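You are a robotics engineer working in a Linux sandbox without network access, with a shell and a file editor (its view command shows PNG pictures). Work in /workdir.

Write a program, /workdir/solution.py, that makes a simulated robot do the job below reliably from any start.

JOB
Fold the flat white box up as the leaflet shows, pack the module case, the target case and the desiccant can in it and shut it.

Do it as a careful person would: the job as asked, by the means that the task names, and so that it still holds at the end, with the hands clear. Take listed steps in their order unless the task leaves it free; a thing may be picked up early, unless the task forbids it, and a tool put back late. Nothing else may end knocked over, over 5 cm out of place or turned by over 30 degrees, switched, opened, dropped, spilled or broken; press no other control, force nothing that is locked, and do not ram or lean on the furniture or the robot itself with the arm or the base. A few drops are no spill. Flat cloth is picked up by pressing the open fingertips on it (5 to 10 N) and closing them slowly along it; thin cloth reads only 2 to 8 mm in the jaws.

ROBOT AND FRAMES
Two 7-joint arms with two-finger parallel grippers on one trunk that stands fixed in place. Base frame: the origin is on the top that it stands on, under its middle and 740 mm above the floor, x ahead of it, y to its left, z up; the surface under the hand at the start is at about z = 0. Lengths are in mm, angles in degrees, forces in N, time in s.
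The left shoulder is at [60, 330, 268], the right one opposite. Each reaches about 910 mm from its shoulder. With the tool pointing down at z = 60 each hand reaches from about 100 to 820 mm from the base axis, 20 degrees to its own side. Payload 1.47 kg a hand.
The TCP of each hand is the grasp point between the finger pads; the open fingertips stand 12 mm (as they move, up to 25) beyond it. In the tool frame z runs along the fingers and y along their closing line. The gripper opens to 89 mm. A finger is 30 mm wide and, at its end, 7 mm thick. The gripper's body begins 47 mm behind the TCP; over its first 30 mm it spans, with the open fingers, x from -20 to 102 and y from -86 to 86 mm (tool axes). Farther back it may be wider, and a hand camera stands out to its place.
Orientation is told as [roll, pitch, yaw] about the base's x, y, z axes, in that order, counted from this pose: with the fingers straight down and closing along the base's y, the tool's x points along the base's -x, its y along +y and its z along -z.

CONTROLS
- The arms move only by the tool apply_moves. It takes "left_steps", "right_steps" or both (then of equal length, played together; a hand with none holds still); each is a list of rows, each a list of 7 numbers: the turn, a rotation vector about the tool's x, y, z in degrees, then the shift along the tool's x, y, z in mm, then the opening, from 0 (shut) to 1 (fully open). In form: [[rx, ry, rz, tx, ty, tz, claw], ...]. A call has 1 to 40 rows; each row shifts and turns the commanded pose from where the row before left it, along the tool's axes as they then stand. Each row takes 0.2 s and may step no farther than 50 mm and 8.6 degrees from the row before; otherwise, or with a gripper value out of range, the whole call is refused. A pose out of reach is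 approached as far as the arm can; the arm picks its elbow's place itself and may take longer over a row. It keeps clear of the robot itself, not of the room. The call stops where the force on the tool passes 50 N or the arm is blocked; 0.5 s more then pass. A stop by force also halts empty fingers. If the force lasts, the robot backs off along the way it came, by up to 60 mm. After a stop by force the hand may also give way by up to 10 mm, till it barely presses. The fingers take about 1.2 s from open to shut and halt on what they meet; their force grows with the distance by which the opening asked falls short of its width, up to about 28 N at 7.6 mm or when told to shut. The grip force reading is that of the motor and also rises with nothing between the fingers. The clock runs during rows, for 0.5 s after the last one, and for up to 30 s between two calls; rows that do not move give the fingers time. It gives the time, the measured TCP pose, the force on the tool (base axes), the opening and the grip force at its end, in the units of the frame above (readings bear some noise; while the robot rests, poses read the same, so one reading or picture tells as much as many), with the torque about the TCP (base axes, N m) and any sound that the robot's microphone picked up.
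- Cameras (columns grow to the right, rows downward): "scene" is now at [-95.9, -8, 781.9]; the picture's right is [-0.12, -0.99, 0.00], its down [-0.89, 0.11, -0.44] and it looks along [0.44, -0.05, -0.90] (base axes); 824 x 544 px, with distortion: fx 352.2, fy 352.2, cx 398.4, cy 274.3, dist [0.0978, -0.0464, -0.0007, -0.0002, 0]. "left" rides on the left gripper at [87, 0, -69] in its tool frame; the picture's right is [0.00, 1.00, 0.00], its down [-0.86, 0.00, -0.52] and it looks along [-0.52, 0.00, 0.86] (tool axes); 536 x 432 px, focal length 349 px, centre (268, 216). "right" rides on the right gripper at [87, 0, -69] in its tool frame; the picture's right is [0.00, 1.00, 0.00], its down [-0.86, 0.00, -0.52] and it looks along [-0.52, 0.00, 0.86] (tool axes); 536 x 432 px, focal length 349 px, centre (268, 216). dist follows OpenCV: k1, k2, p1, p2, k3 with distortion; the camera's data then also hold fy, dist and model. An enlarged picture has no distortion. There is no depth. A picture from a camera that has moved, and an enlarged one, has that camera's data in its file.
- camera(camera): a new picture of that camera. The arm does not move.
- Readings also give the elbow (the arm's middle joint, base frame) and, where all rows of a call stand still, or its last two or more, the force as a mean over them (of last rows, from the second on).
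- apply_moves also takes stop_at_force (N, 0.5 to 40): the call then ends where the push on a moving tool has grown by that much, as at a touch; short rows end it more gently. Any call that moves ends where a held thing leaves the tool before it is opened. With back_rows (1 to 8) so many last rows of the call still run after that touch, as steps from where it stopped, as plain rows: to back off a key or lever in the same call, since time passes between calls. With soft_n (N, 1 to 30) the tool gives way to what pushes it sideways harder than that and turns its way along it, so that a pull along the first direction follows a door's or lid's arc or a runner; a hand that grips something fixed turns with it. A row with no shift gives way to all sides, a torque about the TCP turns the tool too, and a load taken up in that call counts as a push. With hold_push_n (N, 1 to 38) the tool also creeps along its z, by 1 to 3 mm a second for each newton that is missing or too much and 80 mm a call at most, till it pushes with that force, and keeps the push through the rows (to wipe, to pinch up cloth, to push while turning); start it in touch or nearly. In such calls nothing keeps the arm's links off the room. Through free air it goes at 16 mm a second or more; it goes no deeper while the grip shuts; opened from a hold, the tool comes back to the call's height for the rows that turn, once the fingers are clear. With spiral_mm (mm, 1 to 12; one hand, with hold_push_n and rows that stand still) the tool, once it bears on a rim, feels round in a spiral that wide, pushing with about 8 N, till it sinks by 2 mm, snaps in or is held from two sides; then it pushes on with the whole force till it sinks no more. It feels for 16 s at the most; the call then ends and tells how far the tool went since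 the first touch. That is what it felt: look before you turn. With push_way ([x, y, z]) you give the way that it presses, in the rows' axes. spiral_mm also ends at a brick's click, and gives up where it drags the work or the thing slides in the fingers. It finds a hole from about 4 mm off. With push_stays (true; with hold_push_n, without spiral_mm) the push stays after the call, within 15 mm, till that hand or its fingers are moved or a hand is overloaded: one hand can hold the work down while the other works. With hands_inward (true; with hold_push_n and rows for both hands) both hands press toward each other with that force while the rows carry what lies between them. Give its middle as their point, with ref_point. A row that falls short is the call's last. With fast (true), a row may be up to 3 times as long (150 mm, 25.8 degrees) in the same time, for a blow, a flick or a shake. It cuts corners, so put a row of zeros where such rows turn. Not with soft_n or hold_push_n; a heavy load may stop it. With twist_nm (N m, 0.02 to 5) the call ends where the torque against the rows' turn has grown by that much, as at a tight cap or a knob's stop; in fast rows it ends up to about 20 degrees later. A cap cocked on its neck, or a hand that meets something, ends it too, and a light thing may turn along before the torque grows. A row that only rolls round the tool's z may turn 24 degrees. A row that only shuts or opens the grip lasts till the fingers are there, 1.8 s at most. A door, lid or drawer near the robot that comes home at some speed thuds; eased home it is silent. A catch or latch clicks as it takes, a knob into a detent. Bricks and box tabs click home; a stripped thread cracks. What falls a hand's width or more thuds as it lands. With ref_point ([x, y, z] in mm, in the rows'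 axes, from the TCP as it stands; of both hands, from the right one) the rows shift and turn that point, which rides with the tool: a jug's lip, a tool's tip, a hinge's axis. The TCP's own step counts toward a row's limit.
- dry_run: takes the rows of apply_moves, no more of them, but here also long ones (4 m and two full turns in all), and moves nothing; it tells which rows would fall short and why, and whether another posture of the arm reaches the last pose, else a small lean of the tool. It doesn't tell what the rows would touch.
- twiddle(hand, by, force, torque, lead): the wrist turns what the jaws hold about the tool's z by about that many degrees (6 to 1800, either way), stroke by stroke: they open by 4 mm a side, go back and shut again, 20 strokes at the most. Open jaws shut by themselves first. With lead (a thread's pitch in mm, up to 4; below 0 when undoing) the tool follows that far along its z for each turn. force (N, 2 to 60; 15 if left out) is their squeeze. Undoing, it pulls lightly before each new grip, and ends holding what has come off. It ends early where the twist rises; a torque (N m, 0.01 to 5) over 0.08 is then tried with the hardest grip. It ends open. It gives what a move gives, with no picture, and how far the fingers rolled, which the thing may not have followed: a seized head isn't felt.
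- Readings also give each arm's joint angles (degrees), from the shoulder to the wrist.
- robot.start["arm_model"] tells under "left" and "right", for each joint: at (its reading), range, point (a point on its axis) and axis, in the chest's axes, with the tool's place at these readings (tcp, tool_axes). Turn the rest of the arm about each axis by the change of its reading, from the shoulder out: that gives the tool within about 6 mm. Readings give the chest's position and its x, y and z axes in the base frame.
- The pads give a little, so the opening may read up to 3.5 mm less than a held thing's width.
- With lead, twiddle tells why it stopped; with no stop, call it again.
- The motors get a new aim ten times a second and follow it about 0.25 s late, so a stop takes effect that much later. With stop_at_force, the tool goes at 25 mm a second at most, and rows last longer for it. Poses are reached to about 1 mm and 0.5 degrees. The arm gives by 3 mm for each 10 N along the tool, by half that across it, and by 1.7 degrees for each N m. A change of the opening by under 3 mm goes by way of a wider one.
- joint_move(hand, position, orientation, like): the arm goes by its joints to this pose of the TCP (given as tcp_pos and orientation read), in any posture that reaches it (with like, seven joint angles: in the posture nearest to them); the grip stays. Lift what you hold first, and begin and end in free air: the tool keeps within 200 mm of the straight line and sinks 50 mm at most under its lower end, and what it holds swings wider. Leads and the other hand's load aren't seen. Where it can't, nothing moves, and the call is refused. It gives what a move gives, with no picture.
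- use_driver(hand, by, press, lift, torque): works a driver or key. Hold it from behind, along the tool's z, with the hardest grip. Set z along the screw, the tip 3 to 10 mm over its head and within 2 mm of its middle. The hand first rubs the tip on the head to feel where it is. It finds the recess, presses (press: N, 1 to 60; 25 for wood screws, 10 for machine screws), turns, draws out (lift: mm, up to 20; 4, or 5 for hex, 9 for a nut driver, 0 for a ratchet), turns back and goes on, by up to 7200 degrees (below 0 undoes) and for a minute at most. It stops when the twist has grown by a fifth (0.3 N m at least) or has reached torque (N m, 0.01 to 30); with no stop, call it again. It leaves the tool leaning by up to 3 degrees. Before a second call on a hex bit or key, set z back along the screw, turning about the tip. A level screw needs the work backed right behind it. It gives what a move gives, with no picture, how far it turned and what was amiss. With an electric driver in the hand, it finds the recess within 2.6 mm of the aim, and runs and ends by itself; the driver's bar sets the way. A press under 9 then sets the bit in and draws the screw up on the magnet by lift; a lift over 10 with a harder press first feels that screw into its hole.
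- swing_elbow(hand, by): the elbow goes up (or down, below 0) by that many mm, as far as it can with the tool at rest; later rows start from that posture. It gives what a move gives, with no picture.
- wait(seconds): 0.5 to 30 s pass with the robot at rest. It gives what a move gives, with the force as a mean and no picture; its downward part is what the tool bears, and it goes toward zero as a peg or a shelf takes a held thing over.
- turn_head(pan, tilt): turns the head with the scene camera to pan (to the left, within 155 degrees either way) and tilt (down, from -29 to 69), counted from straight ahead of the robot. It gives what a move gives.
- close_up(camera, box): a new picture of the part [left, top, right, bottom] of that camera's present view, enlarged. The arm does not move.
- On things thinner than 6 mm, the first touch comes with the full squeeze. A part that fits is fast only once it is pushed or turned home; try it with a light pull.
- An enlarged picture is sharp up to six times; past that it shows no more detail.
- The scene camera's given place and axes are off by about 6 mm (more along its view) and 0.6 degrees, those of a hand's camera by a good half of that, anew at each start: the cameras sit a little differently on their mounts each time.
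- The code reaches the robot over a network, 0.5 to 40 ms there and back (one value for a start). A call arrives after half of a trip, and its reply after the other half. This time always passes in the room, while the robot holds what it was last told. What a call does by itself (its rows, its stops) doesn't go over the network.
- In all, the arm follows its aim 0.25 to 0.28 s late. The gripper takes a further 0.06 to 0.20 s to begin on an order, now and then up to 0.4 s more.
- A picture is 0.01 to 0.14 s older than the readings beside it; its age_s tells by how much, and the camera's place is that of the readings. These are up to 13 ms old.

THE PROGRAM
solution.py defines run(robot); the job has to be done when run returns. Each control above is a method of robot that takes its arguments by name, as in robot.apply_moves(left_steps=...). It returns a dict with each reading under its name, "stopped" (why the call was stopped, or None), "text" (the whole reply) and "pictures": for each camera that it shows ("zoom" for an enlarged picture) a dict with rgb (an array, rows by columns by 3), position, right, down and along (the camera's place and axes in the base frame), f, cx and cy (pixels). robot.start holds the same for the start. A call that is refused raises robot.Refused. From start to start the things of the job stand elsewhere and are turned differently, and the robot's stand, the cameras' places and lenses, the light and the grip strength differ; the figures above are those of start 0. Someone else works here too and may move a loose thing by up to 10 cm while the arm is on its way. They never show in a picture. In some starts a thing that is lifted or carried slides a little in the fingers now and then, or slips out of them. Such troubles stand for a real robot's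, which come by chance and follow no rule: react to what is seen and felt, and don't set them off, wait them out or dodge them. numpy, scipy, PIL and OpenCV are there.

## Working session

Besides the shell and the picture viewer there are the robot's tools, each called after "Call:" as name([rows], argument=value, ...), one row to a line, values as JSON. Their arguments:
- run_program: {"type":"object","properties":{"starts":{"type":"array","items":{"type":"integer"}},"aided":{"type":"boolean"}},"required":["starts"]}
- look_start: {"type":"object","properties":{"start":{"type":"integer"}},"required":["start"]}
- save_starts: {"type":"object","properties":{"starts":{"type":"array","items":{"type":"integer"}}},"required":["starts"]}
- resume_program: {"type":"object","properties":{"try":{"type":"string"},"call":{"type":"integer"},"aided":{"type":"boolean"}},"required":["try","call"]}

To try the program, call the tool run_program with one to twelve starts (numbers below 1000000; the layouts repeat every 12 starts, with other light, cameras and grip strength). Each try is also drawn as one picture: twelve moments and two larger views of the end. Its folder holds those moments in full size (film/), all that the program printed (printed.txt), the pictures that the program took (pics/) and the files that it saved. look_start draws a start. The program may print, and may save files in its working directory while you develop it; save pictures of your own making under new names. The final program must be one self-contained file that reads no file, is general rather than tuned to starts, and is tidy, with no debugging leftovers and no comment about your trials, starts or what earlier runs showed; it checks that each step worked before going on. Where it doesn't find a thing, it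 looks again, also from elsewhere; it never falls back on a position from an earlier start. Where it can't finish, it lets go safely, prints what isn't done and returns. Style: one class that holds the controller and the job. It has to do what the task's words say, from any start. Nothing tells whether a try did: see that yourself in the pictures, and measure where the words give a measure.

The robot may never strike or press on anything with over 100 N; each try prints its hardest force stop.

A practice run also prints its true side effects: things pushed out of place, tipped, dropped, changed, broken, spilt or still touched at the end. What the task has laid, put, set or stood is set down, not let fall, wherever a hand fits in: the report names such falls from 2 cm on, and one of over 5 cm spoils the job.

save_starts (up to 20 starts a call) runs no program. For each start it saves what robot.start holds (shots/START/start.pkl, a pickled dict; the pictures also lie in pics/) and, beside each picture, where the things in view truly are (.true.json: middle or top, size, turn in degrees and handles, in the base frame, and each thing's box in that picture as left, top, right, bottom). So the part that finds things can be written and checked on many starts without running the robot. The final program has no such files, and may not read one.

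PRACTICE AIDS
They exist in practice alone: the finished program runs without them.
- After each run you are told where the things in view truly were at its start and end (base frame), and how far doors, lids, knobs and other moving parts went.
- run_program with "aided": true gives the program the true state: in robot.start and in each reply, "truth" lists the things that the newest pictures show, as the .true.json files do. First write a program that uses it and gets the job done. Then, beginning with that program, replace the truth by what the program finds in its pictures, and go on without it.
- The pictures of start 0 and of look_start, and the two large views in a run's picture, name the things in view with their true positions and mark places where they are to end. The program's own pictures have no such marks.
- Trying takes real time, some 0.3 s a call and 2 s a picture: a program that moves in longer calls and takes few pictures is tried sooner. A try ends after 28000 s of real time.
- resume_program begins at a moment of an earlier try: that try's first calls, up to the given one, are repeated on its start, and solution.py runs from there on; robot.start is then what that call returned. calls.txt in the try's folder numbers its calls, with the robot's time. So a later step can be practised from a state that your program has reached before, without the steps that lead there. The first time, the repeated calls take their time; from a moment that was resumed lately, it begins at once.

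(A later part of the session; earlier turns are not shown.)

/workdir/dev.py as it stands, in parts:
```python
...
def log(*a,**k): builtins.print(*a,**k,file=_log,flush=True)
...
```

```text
start 27: the program ran to its end; ended at 493 s after 320 calls; force stops 0; side effects: none; picture: runs/060_start27/film.png
truly, at the start (base frame, mm): flat white box middle [214.0, -83.0, 2.0], turned 35.0 degrees; module case middle [507.0, -382.0, 12.0], turned -86.0 degrees; flat white box inside top [213.0, -81.0, 3.0], turned 35.0 degrees; target case middle [227.0, -336.0, 13.0], turned -117.0 degrees; desiccant can middle [185.0, -421.0, 14.0], turned -39.0 degrees; leaflet middle [498.0, 105.0, 133.0], turned -82.0 degrees; flat white box right front ear middle [360.0, -106.0, 2.0], turned to 0.0 degrees (shut 90.0, open 0.0); test socket middle [182.0, -879.0, 6.0], turned -84.0 degrees; flat white box right side middle [301.0, -22.0, 2.0], turned to 0.0 degrees (shut 90.0, open 0.0); test socket middle [100.0, -879.0, 6.0], turned -95.0 degrees; flat white box front wall middle [272.0, -166.0, 2.0], turned to -0.0 degrees (shut 90.0, open 0.0); flat white box wall top middle [285.0, -185.0, 2.0], turned to 0.0 degrees (shut 90.0, open 0.0); flat white box inner wall middle [298.0, -203.0, 2.0], turned to 0.0 degrees (shut 90.0, open 0.0); test socket middle [182.0, -945.0, 6.0], turned -93.0 degrees; flat white box right back ear middle [243.0, 60.0, 2.0], turned to 0.0 degrees (shut 90.0, open 0.0); test socket middle [100.0, -945.0, 6.0], turned -86.0 degrees
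truly, at the end (base frame, mm): flat white box middle [217.0, -79.0, 2.0], turned 34.0 degrees; module case middle [507.0, -382.0, 12.0], turned -86.0 degrees; flat white box inside top [217.0, -78.0, 3.0], turned 34.0 degrees; target case middle [227.0, -336.0, 13.0], turned -117.0 degrees; desiccant can middle [185.0, -421.0, 14.0], turned -39.0 degrees; flat white box inner wall middle [299.0, -201.0, 2.0], turned to -0.0 degrees (shut 90.0, open 0.0); flat white box wall top middle [287.0, -182.0, 2.0], turned to -0.0 degrees (shut 90.0, open 0.0); flat white box front wall middle [274.0, -163.0, 2.0], turned to 0.0 degrees (shut 90.0, open 0.0); flat white box right front ear middle [362.0, -105.0, 2.0], turned to 0.0 degrees (shut 90.0, open 0.0); hex key middle [259.0, -312.0, 2.0], turned -104.0 degrees; flat white box left front ear middle [187.0, -223.0, 2.0], turned to -0.0 degrees (shut 90.0, open 0.0); hex key middle [482.0, -310.0, 1.0], turned -97.0 degrees; flat white box right side middle [306.0, -20.0, 2.0], turned to -0.1 degrees (shut 90.0, open 0.0); flat white box left side middle [129.0, -138.0, 2.0], turned to 0.5 degrees (shut 90.0, open 0.0); flat white box right lid wing middle [186.0, 141.0, 2.0], turned to -0.0 degrees (shut 90.0, open 0.0); leaflet middle [498.0, 105.0, 133.0], turned -82.0 degrees
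truly, parts that move: flat white box right front ear turns from 90 (shut) to 0 (open) degrees: 0 at the start, 0 to 0.1 on the way, 0 at the end; flat white box right side turns from 90 (shut) to 0 (open) degrees: 0 at the start, -0.2 to 2.9 on the way, -0.1 at the end; flat white box front wall turns from 90 (shut) to 0 (open) degrees: -0 at the start, -0 to -0 on the way, 0 at the end; flat white box wall top turns from 90 (shut) to 0 (open) degrees: 0 at the start, 0 to 0 on the way, -0 at the end; flat white box inner wall turns from 90 (shut) to 0 (open) degrees: 0 at the start, 0 to 0 on the way, -0 at the end; flat white box right back ear turns from 90 (shut) to 0 (open) degrees: 0 at the start, 0 to 0.8 on the way, 0.8 at the end; flat white box right lid wing turns from 90 (shut) to 0 (open) degrees: 0 at the start, 0 to 0 on the way, -0 at the end; flat white box left front ear turns from 90 (shut) to 0 (open) degrees: 0 at the start, 0 to 0 on the way, -0 at the end
Stopped because a side would not come up. Not done: folding the sides up, folding the ears in, raising the front wall, locking the front wall, raising the lid, folding the wings and the flap, packing, shutting the box.

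start 28: the program ran to its end; ended at 708 s after 441 calls; force stops 1, the hardest at 51 N; side effects: none; picture: runs/060_start28/film.png
truly, at the start (base frame, mm): flat white box middle [159.0, 160.0, 2.0], turned 18.0 degrees; module case middle [597.0, -381.0, 10.0], turned 93.0 degrees; flat white box inside top [159.0, 162.0, 3.0], turned 18.0 degrees; target case middle [460.0, -285.0, 13.0], turned -125.0 degrees; desiccant can middle [459.0, -373.0, 14.0], turned 17.0 degrees; leaflet middle [514.0, 74.0, 133.0], turned -95.0 degrees; flat white box right front ear middle [291.0, 95.0, 2.0], turned to 0.0 degrees (shut 90.0, open 0.0); hex key middle [259.0, -312.0, 2.0], turned -104.0 degrees; hex key middle [478.0, -217.0, 1.0], turned -100.0 degrees; flat white box right side middle [261.0, 192.0, 2.0], turned to 0.0 degrees (shut 90.0, open 0.0); flat white box inner wall middle [204.0, 20.0, 2.0], turned to 0.0 degrees (shut 90.0, open 0.0); flat white box wall top middle [197.0, 42.0, 2.0], turned to 0.0 degrees (shut 90.0, open 0.0); flat white box front wall middle [190.0, 64.0, 2.0], turned to -0.0 degrees (shut 90.0, open 0.0); flat white box right back ear middle [230.0, 288.0, 2.0], turned to 0.0 degrees (shut 90.0, open 0.0); flat white box left front ear middle [89.0, 30.0, 2.0], turned to 0.0 degrees (shut 90.0, open 0.0); flat white box back wall middle [129.0, 257.0, 2.0], turned to -0.0 degrees (shut 90.0, open 0.0)
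truly, at the end (base frame, mm): flat white box middle [247.0, 87.0, 2.0], turned -1.0 degrees; module case middle [597.0, -381.0, 10.0], turned 93.0 degrees; flat white box inside top [247.0, 89.0, 3.0], turned -1.0 degrees; target case middle [460.0, -285.0, 13.0], turned -125.0 degrees; flat white box right lid wing middle [346.0, 286.0, 2.0], turned to 0.1 degrees (shut 90.0, open 0.0); flat white box lid middle [250.0, 285.0, 2.0], turned to -0.1 degrees (shut 90.0, open 0.0); flat white box lid flap middle [251.0, 376.0, 2.0], turned to 0.0 degrees (shut 90.0, open 0.0); hex key middle [259.0, -312.0, 2.0], turned -104.0 degrees; flat white box right back ear middle [316.0, 167.0, 25.0], turned to 82.2 degrees (shut 90.0, open 0.0); hex key middle [478.0, -217.0, 1.0], turned -100.0 degrees; flat white box back wall middle [248.0, 189.0, 2.0], turned to 0.1 degrees (shut 90.0, open 0.0); flat white box left lid wing middle [153.0, 289.0, 2.0], turned to 0.0 degrees (shut 90.0, open 0.0); flat white box inner wall middle [245.0, -23.0, 35.0], turned to 1.5 degrees (shut 90.0, open 0.0); flat white box left back ear middle [179.0, 169.0, 25.0], turned to 82.3 degrees (shut 90.0, open 0.0); flat white box wall top middle [245.0, -31.0, 14.0], turned to 95.5 degrees (shut 90.0, open 0.0); flat white box right front ear middle [312.0, 6.0, 25.0], turned to 84.0 degrees (shut 90.0, open 0.0)
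truly, parts that move: flat white box right front ear turns from 90 (shut) to 0 (open) degrees: 0 at the start, -7.8 to 144.6 on the way, 84 at the end; flat white box right side turns from 90 (shut) to 0 (open) degrees: 0 at the start, 0 to 138 on the way, 79.5 at the end; flat white box inner wall turns from 90 (shut) to 0 (open) degrees: 0 at the start, -3.3 to 14.6 on the way, 1.5 at the end; flat white box wall top turns from 90 (shut) to 0 (open) degrees: 0 at the start, 0 to 158.9 on the way, 95.5 at the end; flat white box front wall turns from 90 (shut) to 0 (open) degrees: -0 at the start, -0.2 to 63.2 on the way, 13.2 at the end; flat white box right back ear turns from 90 (shut) to 0 (open) degrees: 0 at the start, -7.8 to 142.1 on the way, 82.2 at the end; flat white box left front ear turns from 90 (shut) to 0 (open) degrees: 0 at the start, -3.8 to 146.8 on the way, 85.4 at the end; flat white box back wall turns from 90 (shut) to 0 (open) degrees: -0 at the start, -2.4 to 0.7 on the way, 0.1 at the end
Stopped because the front wall did not lock. Not done: locking the front wall, raising the lid, folding the wings and the flap, packing, shutting the box.

start 29: the program ran to its end; ended at 1569 s after 1032 calls; force stops 2, the hardest at 50 N; side effects: none; picture: runs/060_start29/film.png
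truly, at the start (base frame, mm): flat white box middle [151.0, 62.0, 2.0], turned 4.0 degrees; module case middle [413.0, -608.0, 10.0], turned -53.0 degrees; flat white box inside top [151.0, 63.0, 3.0], turned 4.0 degrees; target case middle [366.0, -454.0, 11.0], turned -54.0 degrees; leaflet middle [507.0, 48.0, 133.0], turned -96.0 degrees; flat white box right front ear middle [264.0, -33.0, 2.0], turned to 0.0 degrees (shut 90.0, open 0.0); flat white box right side middle [257.0, 69.0, 2.0], turned to 0.0 degrees (shut 90.0, open 0.0); hex key middle [259.0, -412.0, 2.0], turned -104.0 degrees; flat white box right back ear middle [249.0, 169.0, 2.0], turned to 0.0 degrees (shut 90.0, open 0.0); flat white box front wall middle [158.0, -40.0, 2.0], turned to -0.0 degrees (shut 90.0, open 0.0); flat white box wall top middle [160.0, -62.0, 2.0], turned to 0.0 degrees (shut 90.0, open 0.0); flat white box inner wall middle [162.0, -85.0, 2.0], turned to 0.0 degrees (shut 90.0, open 0.0); hex key middle [499.0, -352.0, 1.0], turned -78.0 degrees
truly, at the end (base frame, mm): flat white box middle [254.0, 0.0, 2.0], turned 0.0 degrees; module case middle [216.0, 3.0, 13.0], turned -90.0 degrees; flat white box inside top [254.0, 2.0, 3.0], turned 0.0 degrees; target case middle [292.0, -20.0, 14.0], turned 90.0 degrees; flat white box lid flap middle [254.0, 224.0, 142.0], turned to 57.7 degrees (shut 90.0, open 0.0); flat white box right lid wing middle [333.0, 161.0, 90.0], turned to 100.5 degrees (shut 90.0, open 0.0); flat white box lid middle [254.0, 169.0, 77.0], turned to 0.1 degrees (shut 90.0, open 0.0); flat white box wall top middle [254.0, -79.0, 41.0], turned to 84.8 degrees (shut 90.0, open 0.0); flat white box front wall middle [254.0, -82.0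, 21.0], turned to 89.2 degrees (shut 90.0, open 0.0); flat white box inner wall middle [254.0, -75.0, 22.0], turned to 94.2 degrees (shut 90.0, open 0.0); flat white box left lid wing middle [175.0, 161.0, 90.0], turned to 100.6 degrees (shut 90.0, open 0.0); flat white box right side middle [341.0, 0.0, 21.0], turned to 88.5 degrees (shut 90.0, open 0.0); hex key middle [499.0, -352.0, 1.0], turned -78.0 degrees; flat white box back wall middle [254.0, 96.0, 14.0], turned to 40.9 degrees (shut 90.0, open 0.0); flat white box right back ear middle [319.0, 81.0, 21.0], turned to 83.9 degrees (shut 90.0, open 0.0); flat white box left side middle [167.0, 0.0, 21.0], turned to 88.5 degrees (shut 90.0, open 0.0)
truly, parts that move: flat white box right front ear turns from 90 (shut) to 0 (open) degrees: 0 at the start, -6.3 to 140.5 on the way, 89.5 at the end; flat white box right side turns from 90 (shut) to 0 (open) degrees: 0 at the start, -0.2 to 137.3 on the way, 88.5 at the end; flat white box right back ear turns from 90 (shut) to 0 (open) degrees: 0 at the start, -6.3 to 144.9 on the way, 83.9 at the end; flat white box front wall turns from 90 (shut) to 0 (open) degrees: -0 at the start, -0.1 to 90.6 on the way, 89.2 at the end; flat white box wall top turns from 90 (shut) to 0 (open) degrees: 0 at the start, 0 to 123.8 on the way, 84.8 at the end; flat white box inner wall turns from 90 (shut) to 0 (open) degrees: 0 at the start, -4.1 to 108.3 on the way, 94.2 at the end; flat white box right lid wing turns from 90 (shut) to 0 (open) degrees: 0 at the start, -0.1 to 172 on the way, 100.5 at the end; flat white box lid flap turns from 90 (shut) to 0 (open) degrees: 0 at the start, -0.9 to 101.9 on the way, 57.7 at the end
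Stopped because the desiccant can could not be taken. Not done: packing, shutting the box.

start 30: the program ran to its end; ended at 1301 s after 873 calls; force stops 0; side effects: none; picture: runs/060_start30/film.png
truly, at the start (base frame, mm): flat white box middle [132.0, 174.0, 2.0], turned -7.0 degrees; module case middle [563.0, -504.0, 10.0], turned -82.0 degrees; flat white box inside top [132.0, 176.0, 3.0], turned -7.0 degrees; target case middle [432.0, -289.0, 11.0], turned 116.0 degrees; desiccant can middle [315.0, -497.0, 14.0], turned -151.0 degrees; leaflet middle [498.0, 17.0, 133.0], turned -89.0 degrees; hex key middle [259.0, -412.0, 2.0], turned -104.0 degrees; hex key middle [499.0, -352.0, 1.0], turned -78.0 degrees; flat white box right front ear middle [225.0, 60.0, 2.0], turned to 0.0 degrees (shut 90.0, open 0.0); flat white box right side middle [237.0, 162.0, 2.0], turned to 0.0 degrees (shut 90.0, open 0.0)
truly, at the end (base frame, mm): flat white box middle [253.0, 2.0, 2.0], turned 0.0 degrees; module case middle [223.0, 60.0, 32.0], turned 83.0 degrees; flat white box inside top [253.0, 4.0, 3.0], turned 0.0 degrees; target case middle [432.0, -289.0, 11.0], turned 116.0 degrees; desiccant can middle [315.0, -497.0, 14.0], turned -151.0 degrees; flat white box lid flap middle [253.0, 234.0, 134.0], turned to 58.1 degrees (shut 90.0, open 0.0); flat white box right lid wing middle [332.0, 169.0, 85.0], turned to 100.8 degrees (shut 90.0, open 0.0); flat white box lid middle [253.0, 175.0, 72.0], turned to 0.0 degrees (shut 90.0, open 0.0); flat white box wall top middle [253.0, -77.0, 41.0], turned to 85.7 degrees (shut 90.0, open 0.0); flat white box front wall middle [253.0, -80.0, 21.0], turned to 89.2 degrees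 (shut 90.0, open 0.0); flat white box inner wall middle [253.0, -73.0, 22.0], turned to 93.2 degrees (shut 90.0, open 0.0); flat white box left lid wing middle [174.0, 168.0, 85.0], turned to 100.4 degrees (shut 90.0, open 0.0); flat white box right side middle [340.0, 2.0, 21.0], turned to 88.5 degrees (shut 90.0, open 0.0); hex key middle [259.0, -412.0, 2.0], turned -104.0 degrees; hex key middle [499.0, -352.0, 1.0], turned -78.0 degrees; flat white box back wall middle [253.0, 99.0, 14.0], turned to 37.6 degrees (shut 90.0, open 0.0)
truly, parts that move: flat white box right front ear turns from 90 (shut) to 0 (open) degrees: 0 at the start, -0.1 to 143.3 on the way, 89.5 at the end; flat white box right side turns from 90 (shut) to 0 (open) degrees: 0 at the start, -0.1 to 134.2 on the way, 88.5 at the end; flat white box right lid wing turns from 90 (shut) to 0 (open) degrees: 0 at the start, 0 to 172 on the way, 100.8 at the end; flat white box right back ear turns from 90 (shut) to 0 (open) degrees: 0 at the start, -0.2 to 142.7 on the way, 83.1 at the end; flat white box lid turns from 90 (shut) to 0 (open) degrees: 0 at the start, -3.6 to 9.7 on the way, 0 at the end; flat white box lid flap turns from 90 (shut) to 0 (open) degrees: 0 at the start, 0 to 102.3 on the way, 58.1 at the end; flat white box back wall turns from 90 (shut) to 0 (open) degrees: -0 at the start, -2.5 to 90.6 on the way, 37.6 at the end; flat white box left lid wing turns from 90 (shut) to 0 (open) degrees: 0 at the start, -0.2 to 172 on the way, 100.4 at the end
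Stopped because the module case could not be taken. Not done: packing, shutting the box.

start 31: the program ran to its end; ended at 1261 s after 804 calls; force stops 0; side effects: none; picture: runs/060_start31/film.png
truly, at the start (base frame, mm): flat white box middle [215.0, 29.0, 2.0], turned 167.0 degrees; module case middle [398.0, -433.0, 10.0], turned 74.0 degrees; flat white box inside top [214.0, 27.0, 3.0], turned 167.0 degrees; target case middle [289.0, -375.0, 11.0], turned -14.0 degrees; desiccant can middle [332.0, -224.0, 14.0], turned -134.0 degrees; leaflet middle [504.0, -22.0, 133.0], turned -93.0 degrees; flat white box left side middle [318.0, 6.0, 2.0], turned to 0.0 degrees (shut 90.0, open 0.0); flat white box left back ear middle [296.0, -92.0, 2.0], turned to 0.0 degrees (shut 90.0, open 0.0); hex key middle [259.0, -412.0, 2.0], turned -104.0 degrees; hex key middle [499.0, -352.0, 1.0], turned -78.0 degrees; flat white box left front ear middle [340.0, 106.0, 2.0], turned to 0.0 degrees (shut 90.0, open 0.0); flat white box left lid wing middle [266.0, -187.0, 2.0], turned to 0.0 degrees (shut 90.0, open 0.0); flat white box back wall middle [193.0, -70.0, 2.0], turned to -0.0 degrees (shut 90.0, open 0.0); flat white box front wall middle [237.0, 128.0, 2.0], turned to -0.0 degrees (shut 90.0, open 0.0); flat white box lid middle [172.0, -164.0, 2.0], turned to 0.0 degrees (shut 90.0, open 0.0); flat white box wall top middle [242.0, 150.0, 2.0], turned to 0.0 degrees (shut 90.0, open 0.0)
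truly, at the end (base frame, mm): flat white box middle [254.0, 0.0, 2.0], turned 0.0 degrees; flat white box inside top [254.0, 2.0, 3.0], turned 0.0 degrees; target case middle [292.0, -19.0, 14.0], turned -90.0 degrees; desiccant can middle [292.0, 45.0, 17.0], turned -33.0 degrees; flat white box wall top middle [254.0, -79.0, 41.0], turned to 86.1 degrees (shut 90.0, open 0.0); flat white box front wall middle [254.0, -82.0, 21.0], turned to 89.2 degrees (shut 90.0, open 0.0); flat white box inner wall middle [254.0, -75.0, 22.0], turned to 92.8 degrees (shut 90.0, open 0.0); flat white box lid flap middle [254.0, -70.0, 25.0], turned to 86.1 degrees (shut 90.0, open 0.0); flat white box right side middle [341.0, 0.0, 21.0], turned to 89.0 degrees (shut 90.0, open 0.0); flat white box right lid wing middle [333.0, 4.0, 26.0], turned to 102.2 degrees (shut 90.0, open 0.0); flat white box lid middle [254.0, 7.0, 41.0], turned to 93.2 degrees (shut 90.0, open 0.0); hex key middle [258.0, -412.0, 2.0], turned -103.0 degrees; leaflet middle [504.0, -22.0, 133.0], turned -93.0 degrees; flat white box right back ear middle [319.0, 78.0, 21.0], turned to 89.3 degrees (shut 90.0, open 0.0); flat white box back wall middle [254.0, 83.0, 21.0], turned to 86.8 degrees (shut 90.0, open 0.0); flat white box left lid wing middle [175.0, 5.0, 26.0], turned to 100.0 degrees (shut 90.0, open 0.0)
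truly, parts that move: flat white box left side turns from 90 (shut) to 0 (open) degrees: 0 at the start, -0.1 to 136 on the way, 89 at the end; flat white box left back ear turns from 90 (shut) to 0 (open) degrees: 0 at the start, -3.5 to 148.5 on the way, 89.4 at the end; flat white box left front ear turns from 90 (shut) to 0 (open) degrees: 0 at the start, -3.5 to 145.1 on the way, 89.5 at the end; flat white box left lid wing turns from 90 (shut) to 0 (open) degrees: 0 at the start, 0 to 172 on the way, 100 at the end; flat white box back wall turns from 90 (shut) to 0 (open) degrees: -0 at the start, -1.5 to 90.6 on the way, 86.8 at the end; flat white box front wall turns from 90 (shut) to 0 (open) degrees: -0 at the start, -0 to 90.6 on the way, 89.2 at the end; flat white box lid turns from 90 (shut) to 0 (open) degrees: 0 at the start, -3.2 to 93.2 on the way, 93.2 at the end; flat white box wall top turns from 90 (shut) to 0 (open) degrees: 0 at the start, 0 to 124.4 on the way, 86.1 at the end
The box is folded, packed and shut.

start 33: the program ran to its end; ended at 1247 s after 778 calls; force stops 3, the hardest at 50 N; side effects: none; picture: runs/060_start33/film.png
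truly, at the start (base frame, mm): flat white box middle [177.0, 50.0, 2.0], turned 47.0 degrees; module case middle [452.0, -344.0, 10.0], turned 175.0 degrees; flat white box inside top [176.0, 51.0, 3.0], turned 47.0 degrees; target case middle [250.0, -393.0, 11.0], turned 74.0 degrees; desiccant can middle [585.0, -246.0, 14.0], turned 151.0 degrees; hex key middle [499.0, -152.0, 1.0], turned -78.0 degrees; flat white box inner wall middle [284.0, -51.0, 2.0], turned to 0.0 degrees (shut 90.0, open 0.0); flat white box right front ear middle [324.0, 57.0, 2.0], turned to 0.0 degrees (shut 90.0, open 0.0); flat white box wall top middle [267.0, -35.0, 2.0], turned to 0.0 degrees (shut 90.0, open 0.0); leaflet middle [510.0, 189.0, 133.0], turned -91.0 degrees; flat white box front wall middle [251.0, -20.0, 2.0], turned to -0.0 degrees (shut 90.0, open 0.0); hex key middle [259.0, -212.0, 2.0], turned -104.0 degrees; flat white box left front ear middle [179.0, -97.0, 2.0], turned to 0.0 degrees (shut 90.0, open 0.0); flat white box right side middle [250.0, 127.0, 2.0], turned to 0.0 degrees (shut 90.0, open 0.0); flat white box left side middle [104.0, -27.0, 2.0], turned to 0.0 degrees (shut 90.0, open 0.0); flat white box right back ear middle [176.0, 196.0, 2.0], turned to 0.0 degrees (shut 90.0, open 0.0)
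truly, at the end (base frame, mm): flat white box middle [254.0, 0.0, 2.0], turned 0.0 degrees; module case middle [217.0, 4.0, 13.0], turned 90.0 degrees; flat white box inside top [254.0, 1.0, 3.0], turned 0.0 degrees; target case middle [292.0, -21.0, 14.0], turned -90.0 degrees; flat white box lid flap middle [255.0, 223.0, 144.0], turned to 57.5 degrees (shut 90.0, open 0.0); hex key middle [274.0, -216.0, 2.0], turned -108.0 degrees; flat white box right lid wing middle [334.0, 160.0, 91.0], turned to 100.4 degrees (shut 90.0, open 0.0); flat white box lid middle [255.0, 168.0, 78.0], turned to 0.0 degrees (shut 90.0, open 0.0); flat white box wall top middle [253.0, -79.0, 41.0], turned to 85.1 degrees (shut 90.0, open 0.0); flat white box front wall middle [253.0, -82.0, 21.0], turned to 89.2 degrees (shut 90.0, open 0.0); flat white box inner wall middle [253.0, -75.0, 22.0], turned to 93.8 degrees (shut 90.0, open 0.0); flat white box left lid wing middle [176.0, 161.0, 91.0], turned to 102.7 degrees (shut 90.0, open 0.0); leaflet middle [510.0, 189.0, 133.0], turned -91.0 degrees; hex key middle [499.0, -152.0, 1.0], turned -78.0 degrees; flat white box right side middle [341.0, -1.0, 21.0], turned to 88.5 degrees (shut 90.0, open 0.0); flat white box back wall middle [254.0, 96.0, 15.0], turned to 41.5 degrees (shut 90.0, open 0.0)
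truly, parts that move: flat white box inner wall turns from 90 (shut) to 0 (open) degrees: 0 at the start, 0 to 108.6 on the way, 93.8 at the end; flat white box right front ear turns from 90 (shut) to 0 (open) degrees: 0 at the start, -9.8 to 141.1 on the way, 89.5 at the end; flat white box wall top turns from 90 (shut) to 0 (open) degrees: 0 at the start, 0 to 124.3 on the way, 85.1 at the end; flat white box front wall turns from 90 (shut) to 0 (open) degrees: -0 at the start, -0.1 to 93 on the way, 89.2 at the end; flat white box left front ear turns from 90 (shut) to 0 (open) degrees: 0 at the start, -6.6 to 141.9 on the way, 89.5 at the end; flat white box right side turns from 90 (shut) to 0 (open) degrees: 0 at the start, -0.2 to 138.9 on the way, 88.5 at the end; flat white box left side turns from 90 (shut) to 0 (open) degrees: 0 at the start, 0 to 137.4 on the way, 88.5 at the end; flat white box right back ear turns from 90 (shut) to 0 (open) degrees: 0 at the start, -9.8 to 149.6 on the way, 87.1 at the end
Stopped because the right hand was held up: stopped in row 5 (right hand): the force on the tool passed its limit at 50 N (the readings are from after the stop); the commanded pose is now the measured one. Not done: packing, shutting the box.

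start 34: the program ran to its end; ended at 1208 s after 756 calls; force stops 0; side effects: none; picture: runs/060_start34/film.png
truly, at the start (base frame, mm): flat white box middle [214.0, 250.0, 2.0], turned 180.0 degrees; module case middle [420.0, -355.0, 10.0], turned -120.0 degrees; flat white box inside top [214.0, 249.0, 3.0], turned 180.0 degrees; desiccant can middle [362.0, 78.0, 14.0], turned 161.0 degrees; leaflet middle [505.0, 130.0, 133.0], turned -93.0 degrees; flat white box left side middle [320.0, 250.0, 2.0], turned to 0.0 degrees (shut 90.0, open 0.0); flat white box left back ear middle [319.0, 149.0, 2.0], turned to 0.0 degrees (shut 90.0, open 0.0); flat white box left front ear middle [321.0, 352.0, 2.0], turned to 0.0 degrees (shut 90.0, open 0.0); hex key middle [499.0, -152.0, 1.0], turned -78.0 degrees; flat white box left lid wing middle [309.0, 50.0, 2.0], turned to 0.0 degrees (shut 90.0, open 0.0); flat white box back wall middle [213.0, 149.0, 2.0], turned to -0.0 degrees (shut 90.0, open 0.0); flat white box lid flap middle [212.0, -38.0, 2.0], turned to 0.0 degrees (shut 90.0, open 0.0); flat white box front wall middle [215.0, 352.0, 2.0], turned to -0.0 degrees (shut 90.0, open 0.0); flat white box lid middle [213.0, 53.0, 2.0], turned to 0.0 degrees (shut 90.0, open 0.0); flat white box wall top middle [215.0, 375.0, 2.0], turned to 0.0 degrees (shut 90.0, open 0.0); flat white box inner wall middle [215.0, 397.0, 2.0], turned to 0.0 degrees (shut 90.0, open 0.0)
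truly, at the end (base frame, mm): flat white box middle [255.0, 24.0, 2.0], turned 1.0 degrees; module case middle [217.0, 27.0, 13.0], turned 90.0 degrees; flat white box inside top [255.0, 26.0, 3.0], turned 1.0 degrees; target case middle [304.0, -29.0, 38.0], turned -88.0 degrees; desiccant can middle [291.0, 76.0, 17.0], turned -112.0 degrees; hex key middle [274.0, -216.0, 2.0], turned -109.0 degrees; flat white box wall top middle [256.0, -54.0, 41.0], turned to 86.1 degrees (shut 90.0, open 0.0); flat white box lid middle [254.0, 120.0, 108.0], turned to 46.0 degrees (shut 90.0, open 0.0); flat white box right lid wing middle [334.0, 106.0, 109.0], turned to 99.6 degrees (shut 90.0, open 0.0); flat white box front wall middle [256.0, -58.0, 21.0], turned to 89.2 degrees (shut 90.0, open 0.0); flat white box inner wall middle [256.0, -50.0, 22.0], turned to 92.8 degrees (shut 90.0, open 0.0); flat white box lid flap middle [254.0, 94.0, 188.0], turned to 67.1 degrees (shut 90.0, open 0.0); hex key middle [499.0, -152.0, 1.0], turned -78.0 degrees; flat white box right back ear middle [319.0, 105.0, 21.0], turned to 85.5 degrees (shut 90.0, open 0.0); flat white box back wall middle [254.0, 118.0, 17.0], turned to 51.8 degrees (shut 90.0, open 0.0); flat white box left lid wing middle [175.0, 104.0, 109.0], turned to 99.9 degrees (shut 90.0, open 0.0)
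truly, parts that move: flat white box left side turns from 90 (shut) to 0 (open) degrees: 0 at the start, 0 to 136.5 on the way, 88.6 at the end; flat white box left back ear turns from 90 (shut) to 0 (open) degrees: 0 at the start, -4.5 to 148.9 on the way, 88.8 at the end; flat white box left front ear turns from 90 (shut) to 0 (open) degrees: 0 at the start, -4.6 to 147.1 on the way, 89.5 at the end; flat white box left lid wing turns from 90 (shut) to 0 (open) degrees: 0 at the start, 0 to 172 on the way, 99.9 at the end; flat white box back wall turns from 90 (shut) to 0 (open) degrees: -0 at the start, -2.4 to 90.7 on the way, 51.8 at the end; flat white box lid flap turns from 90 (shut) to 0 (open) degrees: 0 at the start, 0 to 119 on the way, 67.1 at the end; flat white box front wall turns from 90 (shut) to 0 (open) degrees: -0 at the start, -0.1 to 94.1 on the way, 89.2 at the end; flat white box lid turns from 90 (shut) to 0 (open) degrees: 0 at the start, -3.4 to 78.9 on the way, 46 at the end
The box is folded, packed and shut.

start 35: the program ran to its end; ended at 1198 s after 747 calls; force stops 0; side effects: none; picture: runs/060_start35/film.png
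truly, at the start (base frame, mm): flat white box middle [194.0, 20.0, 2.0], turned 36.0 degrees; module case middle [460.0, -548.0, 10.0], turned 174.0 degrees; flat white box inside top [193.0, 21.0, 3.0], turned 36.0 degrees; target case middle [154.0, -498.0, 11.0], turned 147.0 degrees; desiccant can middle [473.0, -304.0, 15.0], turned 104.0 degrees; leaflet middle [495.0, -36.0, 133.0], turned -83.0 degrees; flat white box right front ear middle [340.0, 0.0, 2.0], turned to 0.0 degrees (shut 90.0, open 0.0); flat white box inner wall middle [282.0, -98.0, 2.0], turned to 0.0 degrees (shut 90.0, open 0.0); flat white box wall top middle [268.0, -80.0, 2.0], turned to 0.0 degrees (shut 90.0, open 0.0); flat white box front wall middle [255.0, -62.0, 2.0], turned to -0.0 degrees (shut 90.0, open 0.0); flat white box right side middle [280.0, 83.0, 2.0], turned to 0.0 degrees (shut 90.0, open 0.0); hex key middle [259.0, -412.0, 2.0], turned -104.0 degrees; hex key middle [499.0, -352.0, 1.0], turned -78.0 degrees; flat white box left front ear middle [170.0, -125.0, 2.0], turned to 0.0 degrees (shut 90.0, open 0.0); flat white box right back ear middle [220.0, 164.0, 2.0], turned to 0.0 degrees (shut 90.0, open 0.0); flat white box left side middle [109.0, -43.0, 2.0], turned to 0.0 degrees (shut 90.0, open 0.0)
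truly, at the end (base frame, mm): flat white box middle [255.0, 0.0, 2.0], turned 0.0 degrees; flat white box inside top [255.0, 2.0, 3.0], turned 0.0 degrees; target case middle [292.0, -16.0, 14.0], turned -90.0 degrees; desiccant can middle [292.0, 43.0, 17.0], turned 62.0 degrees; flat white box wall top middle [255.0, -78.0, 41.0], turned to 86.6 degrees (shut 90.0, open 0.0); flat white box front wall middle [255.0, -81.0, 21.0], turned to 89.2 degrees (shut 90.0, open 0.0); flat white box lid flap middle [255.0, -70.0, 26.0], turned to 86.2 degrees (shut 90.0, open 0.0); flat white box inner wall middle [255.0, -74.0, 22.0], turned to 92.4 degrees (shut 90.0, open 0.0); leaflet middle [495.0, -39.0, 133.0], turned -82.0 degrees; flat white box right side middle [342.0, 0.0, 21.0], turned to 88.9 degrees (shut 90.0, open 0.0); flat white box right lid wing middle [335.0, 5.0, 26.0], turned to 100.4 degrees (shut 90.0, open 0.0); flat white box lid middle [255.0, 8.0, 41.0], turned to 92.9 degrees (shut 90.0, open 0.0); flat white box right back ear middle [320.0, 79.0, 21.0], turned to 89.3 degrees (shut 90.0, open 0.0); flat white box back wall middle [255.0, 83.0, 21.0], turned to 86.8 degrees (shut 90.0, open 0.0); flat white box left lid wing middle [176.0, 5.0, 26.0], turned to 99.4 degrees (shut 90.0, open 0.0); flat white box left side middle [168.0, 0.0, 21.0], turned to 88.9 degrees (shut 90.0, open 0.0)
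truly, parts that move: flat white box right front ear turns from 90 (shut) to 0 (open) degrees: 0 at the start, -7.9 to 142.7 on the way, 89.5 at the end; flat white box inner wall turns from 90 (shut) to 0 (open) degrees: 0 at the start, -1.7 to 109.2 on the way, 92.4 at the end; flat white box wall top turns from 90 (shut) to 0 (open) degrees: 0 at the start, 0 to 127.6 on the way, 86.6 at the end; flat white box front wall turns from 90 (shut) to 0 (open) degrees: -0 at the start, -0 to 93.5 on the way, 89.2 at the end; flat white box right side turns from 90 (shut) to 0 (open) degrees: 0 at the start, -0.1 to 138 on the way, 88.9 at the end; flat white box left front ear turns from 90 (shut) to 0 (open) degrees: 0 at the start, -5.4 to 145.2 on the way, 89.5 at the end; flat white box right back ear turns from 90 (shut) to 0 (open) degrees: 0 at the start, -7.9 to 141 on the way, 89.3 at the end; flat white box left side turns from 90 (shut) to 0 (open) degrees: 0 at the start, -0.2 to 136.9 on the way, 88.9 at the end
The box is folded, packed and shut.
```

```bash
cd /workdir; cat > tr.sh <<'E'
#!/bin/bash
# tr.sh run : troubles and stops of every start, with the step they came in
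for d in runs/$1_start*; do echo "== ${d#*start} $(tail -1 $d/log.txt) $(tail -1 $d/printed.txt | cut -c1-50)"; awk '/STEP/{s=$4 $5} /TROUBLE|passed its limit|REFUSED|Traceback|Error|ELBOW|SHORT|blocked/{print s, $0}' $d/log.txt | sed 's/  */ /g; s/the force on the tool passed its l[imt]*/LIMIT/; s/\[ /[/g; s/ l at\[.*//' | cut -c1-${2:-130} | head -${3:-8}; done
E
chmod +x tr.sh; ./tr.sh 060
```

```text
== 24 END 851 The box is folded, packed and shut.
fold_wing(1,) [441 725s] TROUBLE the box could not be held down
fold_wing(1,) [471 763s] TROUBLE the box could not be held down
fold_wing(-1,) <570> ELBOW [-86.4, 419.5, 512.9]
fold_wing(-1,) [580 958s] TROUBLE the doubled wing is not between the fingers
fold_wing(-1,) <625> ELBOW [-74.2, 420.9, 519.1]
bend_flap() <662> ELBOW [-64.9, 425.6, 522.0]
== 25 END 675 Stopped because the left hand was held up: stopped
fold_sides() [133 187s] TROUBLE a side would not come up
fold_wing(-1,) [574 926s] TROUBLE the box could not be held down
fold_wing(-1,) [626 1015s] TROUBLE the doubled wing is not between the fingers
fold_wing(-1,) <666> stopped in row 4 (right hand): LIMIT at 50 N 
fold_wing(-1,) [666 1074s] TROUBLE the left hand was held up: stopped in row 4 (right hand): LIMIT at[-79.1 81.4 160.9] F[1.1 0.6 
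== 26 END 1036 The box is folded, packed and shut.
fold_sides() [126 175s] TROUBLE a side would not come up
fold_sides() [216 314s] TROUBLE a side would not come up
crease_roll() [543 856s] TROUBLE the inner wall did not bend
fold_wing(-1,) [765 1246s] TROUBLE the doubled wing is not between the fingers
bend_flap() <835> ELBOW [-58.5, 422.6, 524.9]
shut() <982> ELBOW [-83.2, 443.8, 506.4]
== 27 END 320 Stopped because a side would not come up. Not done
fold_sides() [125 178s] TROUBLE a side would not come up
fold_sides() [214 320s] TROUBLE a side would not come up
fold_sides() [306 471s] TROUBLE a side would not come up
== 28 END 441 Stopped because the front wall did not lock. Not d
lock_front() [336 549s] TROUBLE the rolled wall is not between the fingers
lock_front() <366> stopped in row 13 (right hand): LIMIT at 51 N 
lock_front() [366 598s] TROUBLE the right hand was held up: stopped in row 13 (right hand): the force on the tool passed i
lock_front() [432 693s] TROUBLE the front wall did not lock
== 29 END 1032 Stopped because the desiccant can could not be tak
fold_sides() [129 182s] TROUBLE a side would not come up
fold_sides() <184> stopped in row 8 (left hand): LIMIT at 50 N 
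fold_sides() [184 265s] TROUBLE the right hand was held up: stopped in row 8 (left hand): LIMIT at[-62.8 58. 3.8] F[-1.5 1.3 3.6] 
raise_front() <485> stopped in row 12 (left hand): LIMIT at 50 N 
raise_front() [485 777s] TROUBLE the right hand was held up: stopped in row 12 (left hand): the force on the tool passed it
fold_wing(-1,) [720 1163s] TROUBLE the doubled wing is not between the fingers
pack() [924 1447s] TROUBLE the desiccant can could not be taken
pack() [975 1504s] TROUBLE the desiccant can could not be taken
== 30 END 873 Stopped because the module case could not be taken
fold_wing(1,) [481 785s] TROUBLE the doubled wing is not between the fingers
pack() [733 1143s] TROUBLE the module case could not be taken
pack() [799 1215s] TROUBLE the module case could not be taken
pack() [865 1289s] TROUBLE the module case could not be taken
== 31 END 804 The box is folded, packed and shut.
bend_flap() [566 942s] TROUBLE the box could not be held down
== 33 END 778 Stopped because the right hand was held up: stoppe
fold_sides() [128 181s] TROUBLE a side would not come up
pack() <732> stopped in row 5 (right hand): LIMIT at 50 N 
pack() [732 1188s] TROUBLE the right hand was held up: stopped in row 5 (right hand): the force on the tool passed it
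pack() <752> stopped in row 5 (right hand): LIMIT at 50 N 
pack() [752 1213s] TROUBLE the right hand was held up: stopped in row 5 (right hand): the force on the tool passed it
pack() <770> stopped in row 5 (right hand): LIMIT at 50 N 
pack() [770 1237s] TROUBLE the right hand was held up: stopped in row 5 (right hand): the force on the tool passed it
== 34 END 756 The box is folded, packed and shut.
shut() <704> ELBOW [-94.1, 419.0, 508.5]
== 35 END 747 The box is folded, packed and shut.
shut() <698> ELBOW [-89.2, 429.6, 506.9]
```

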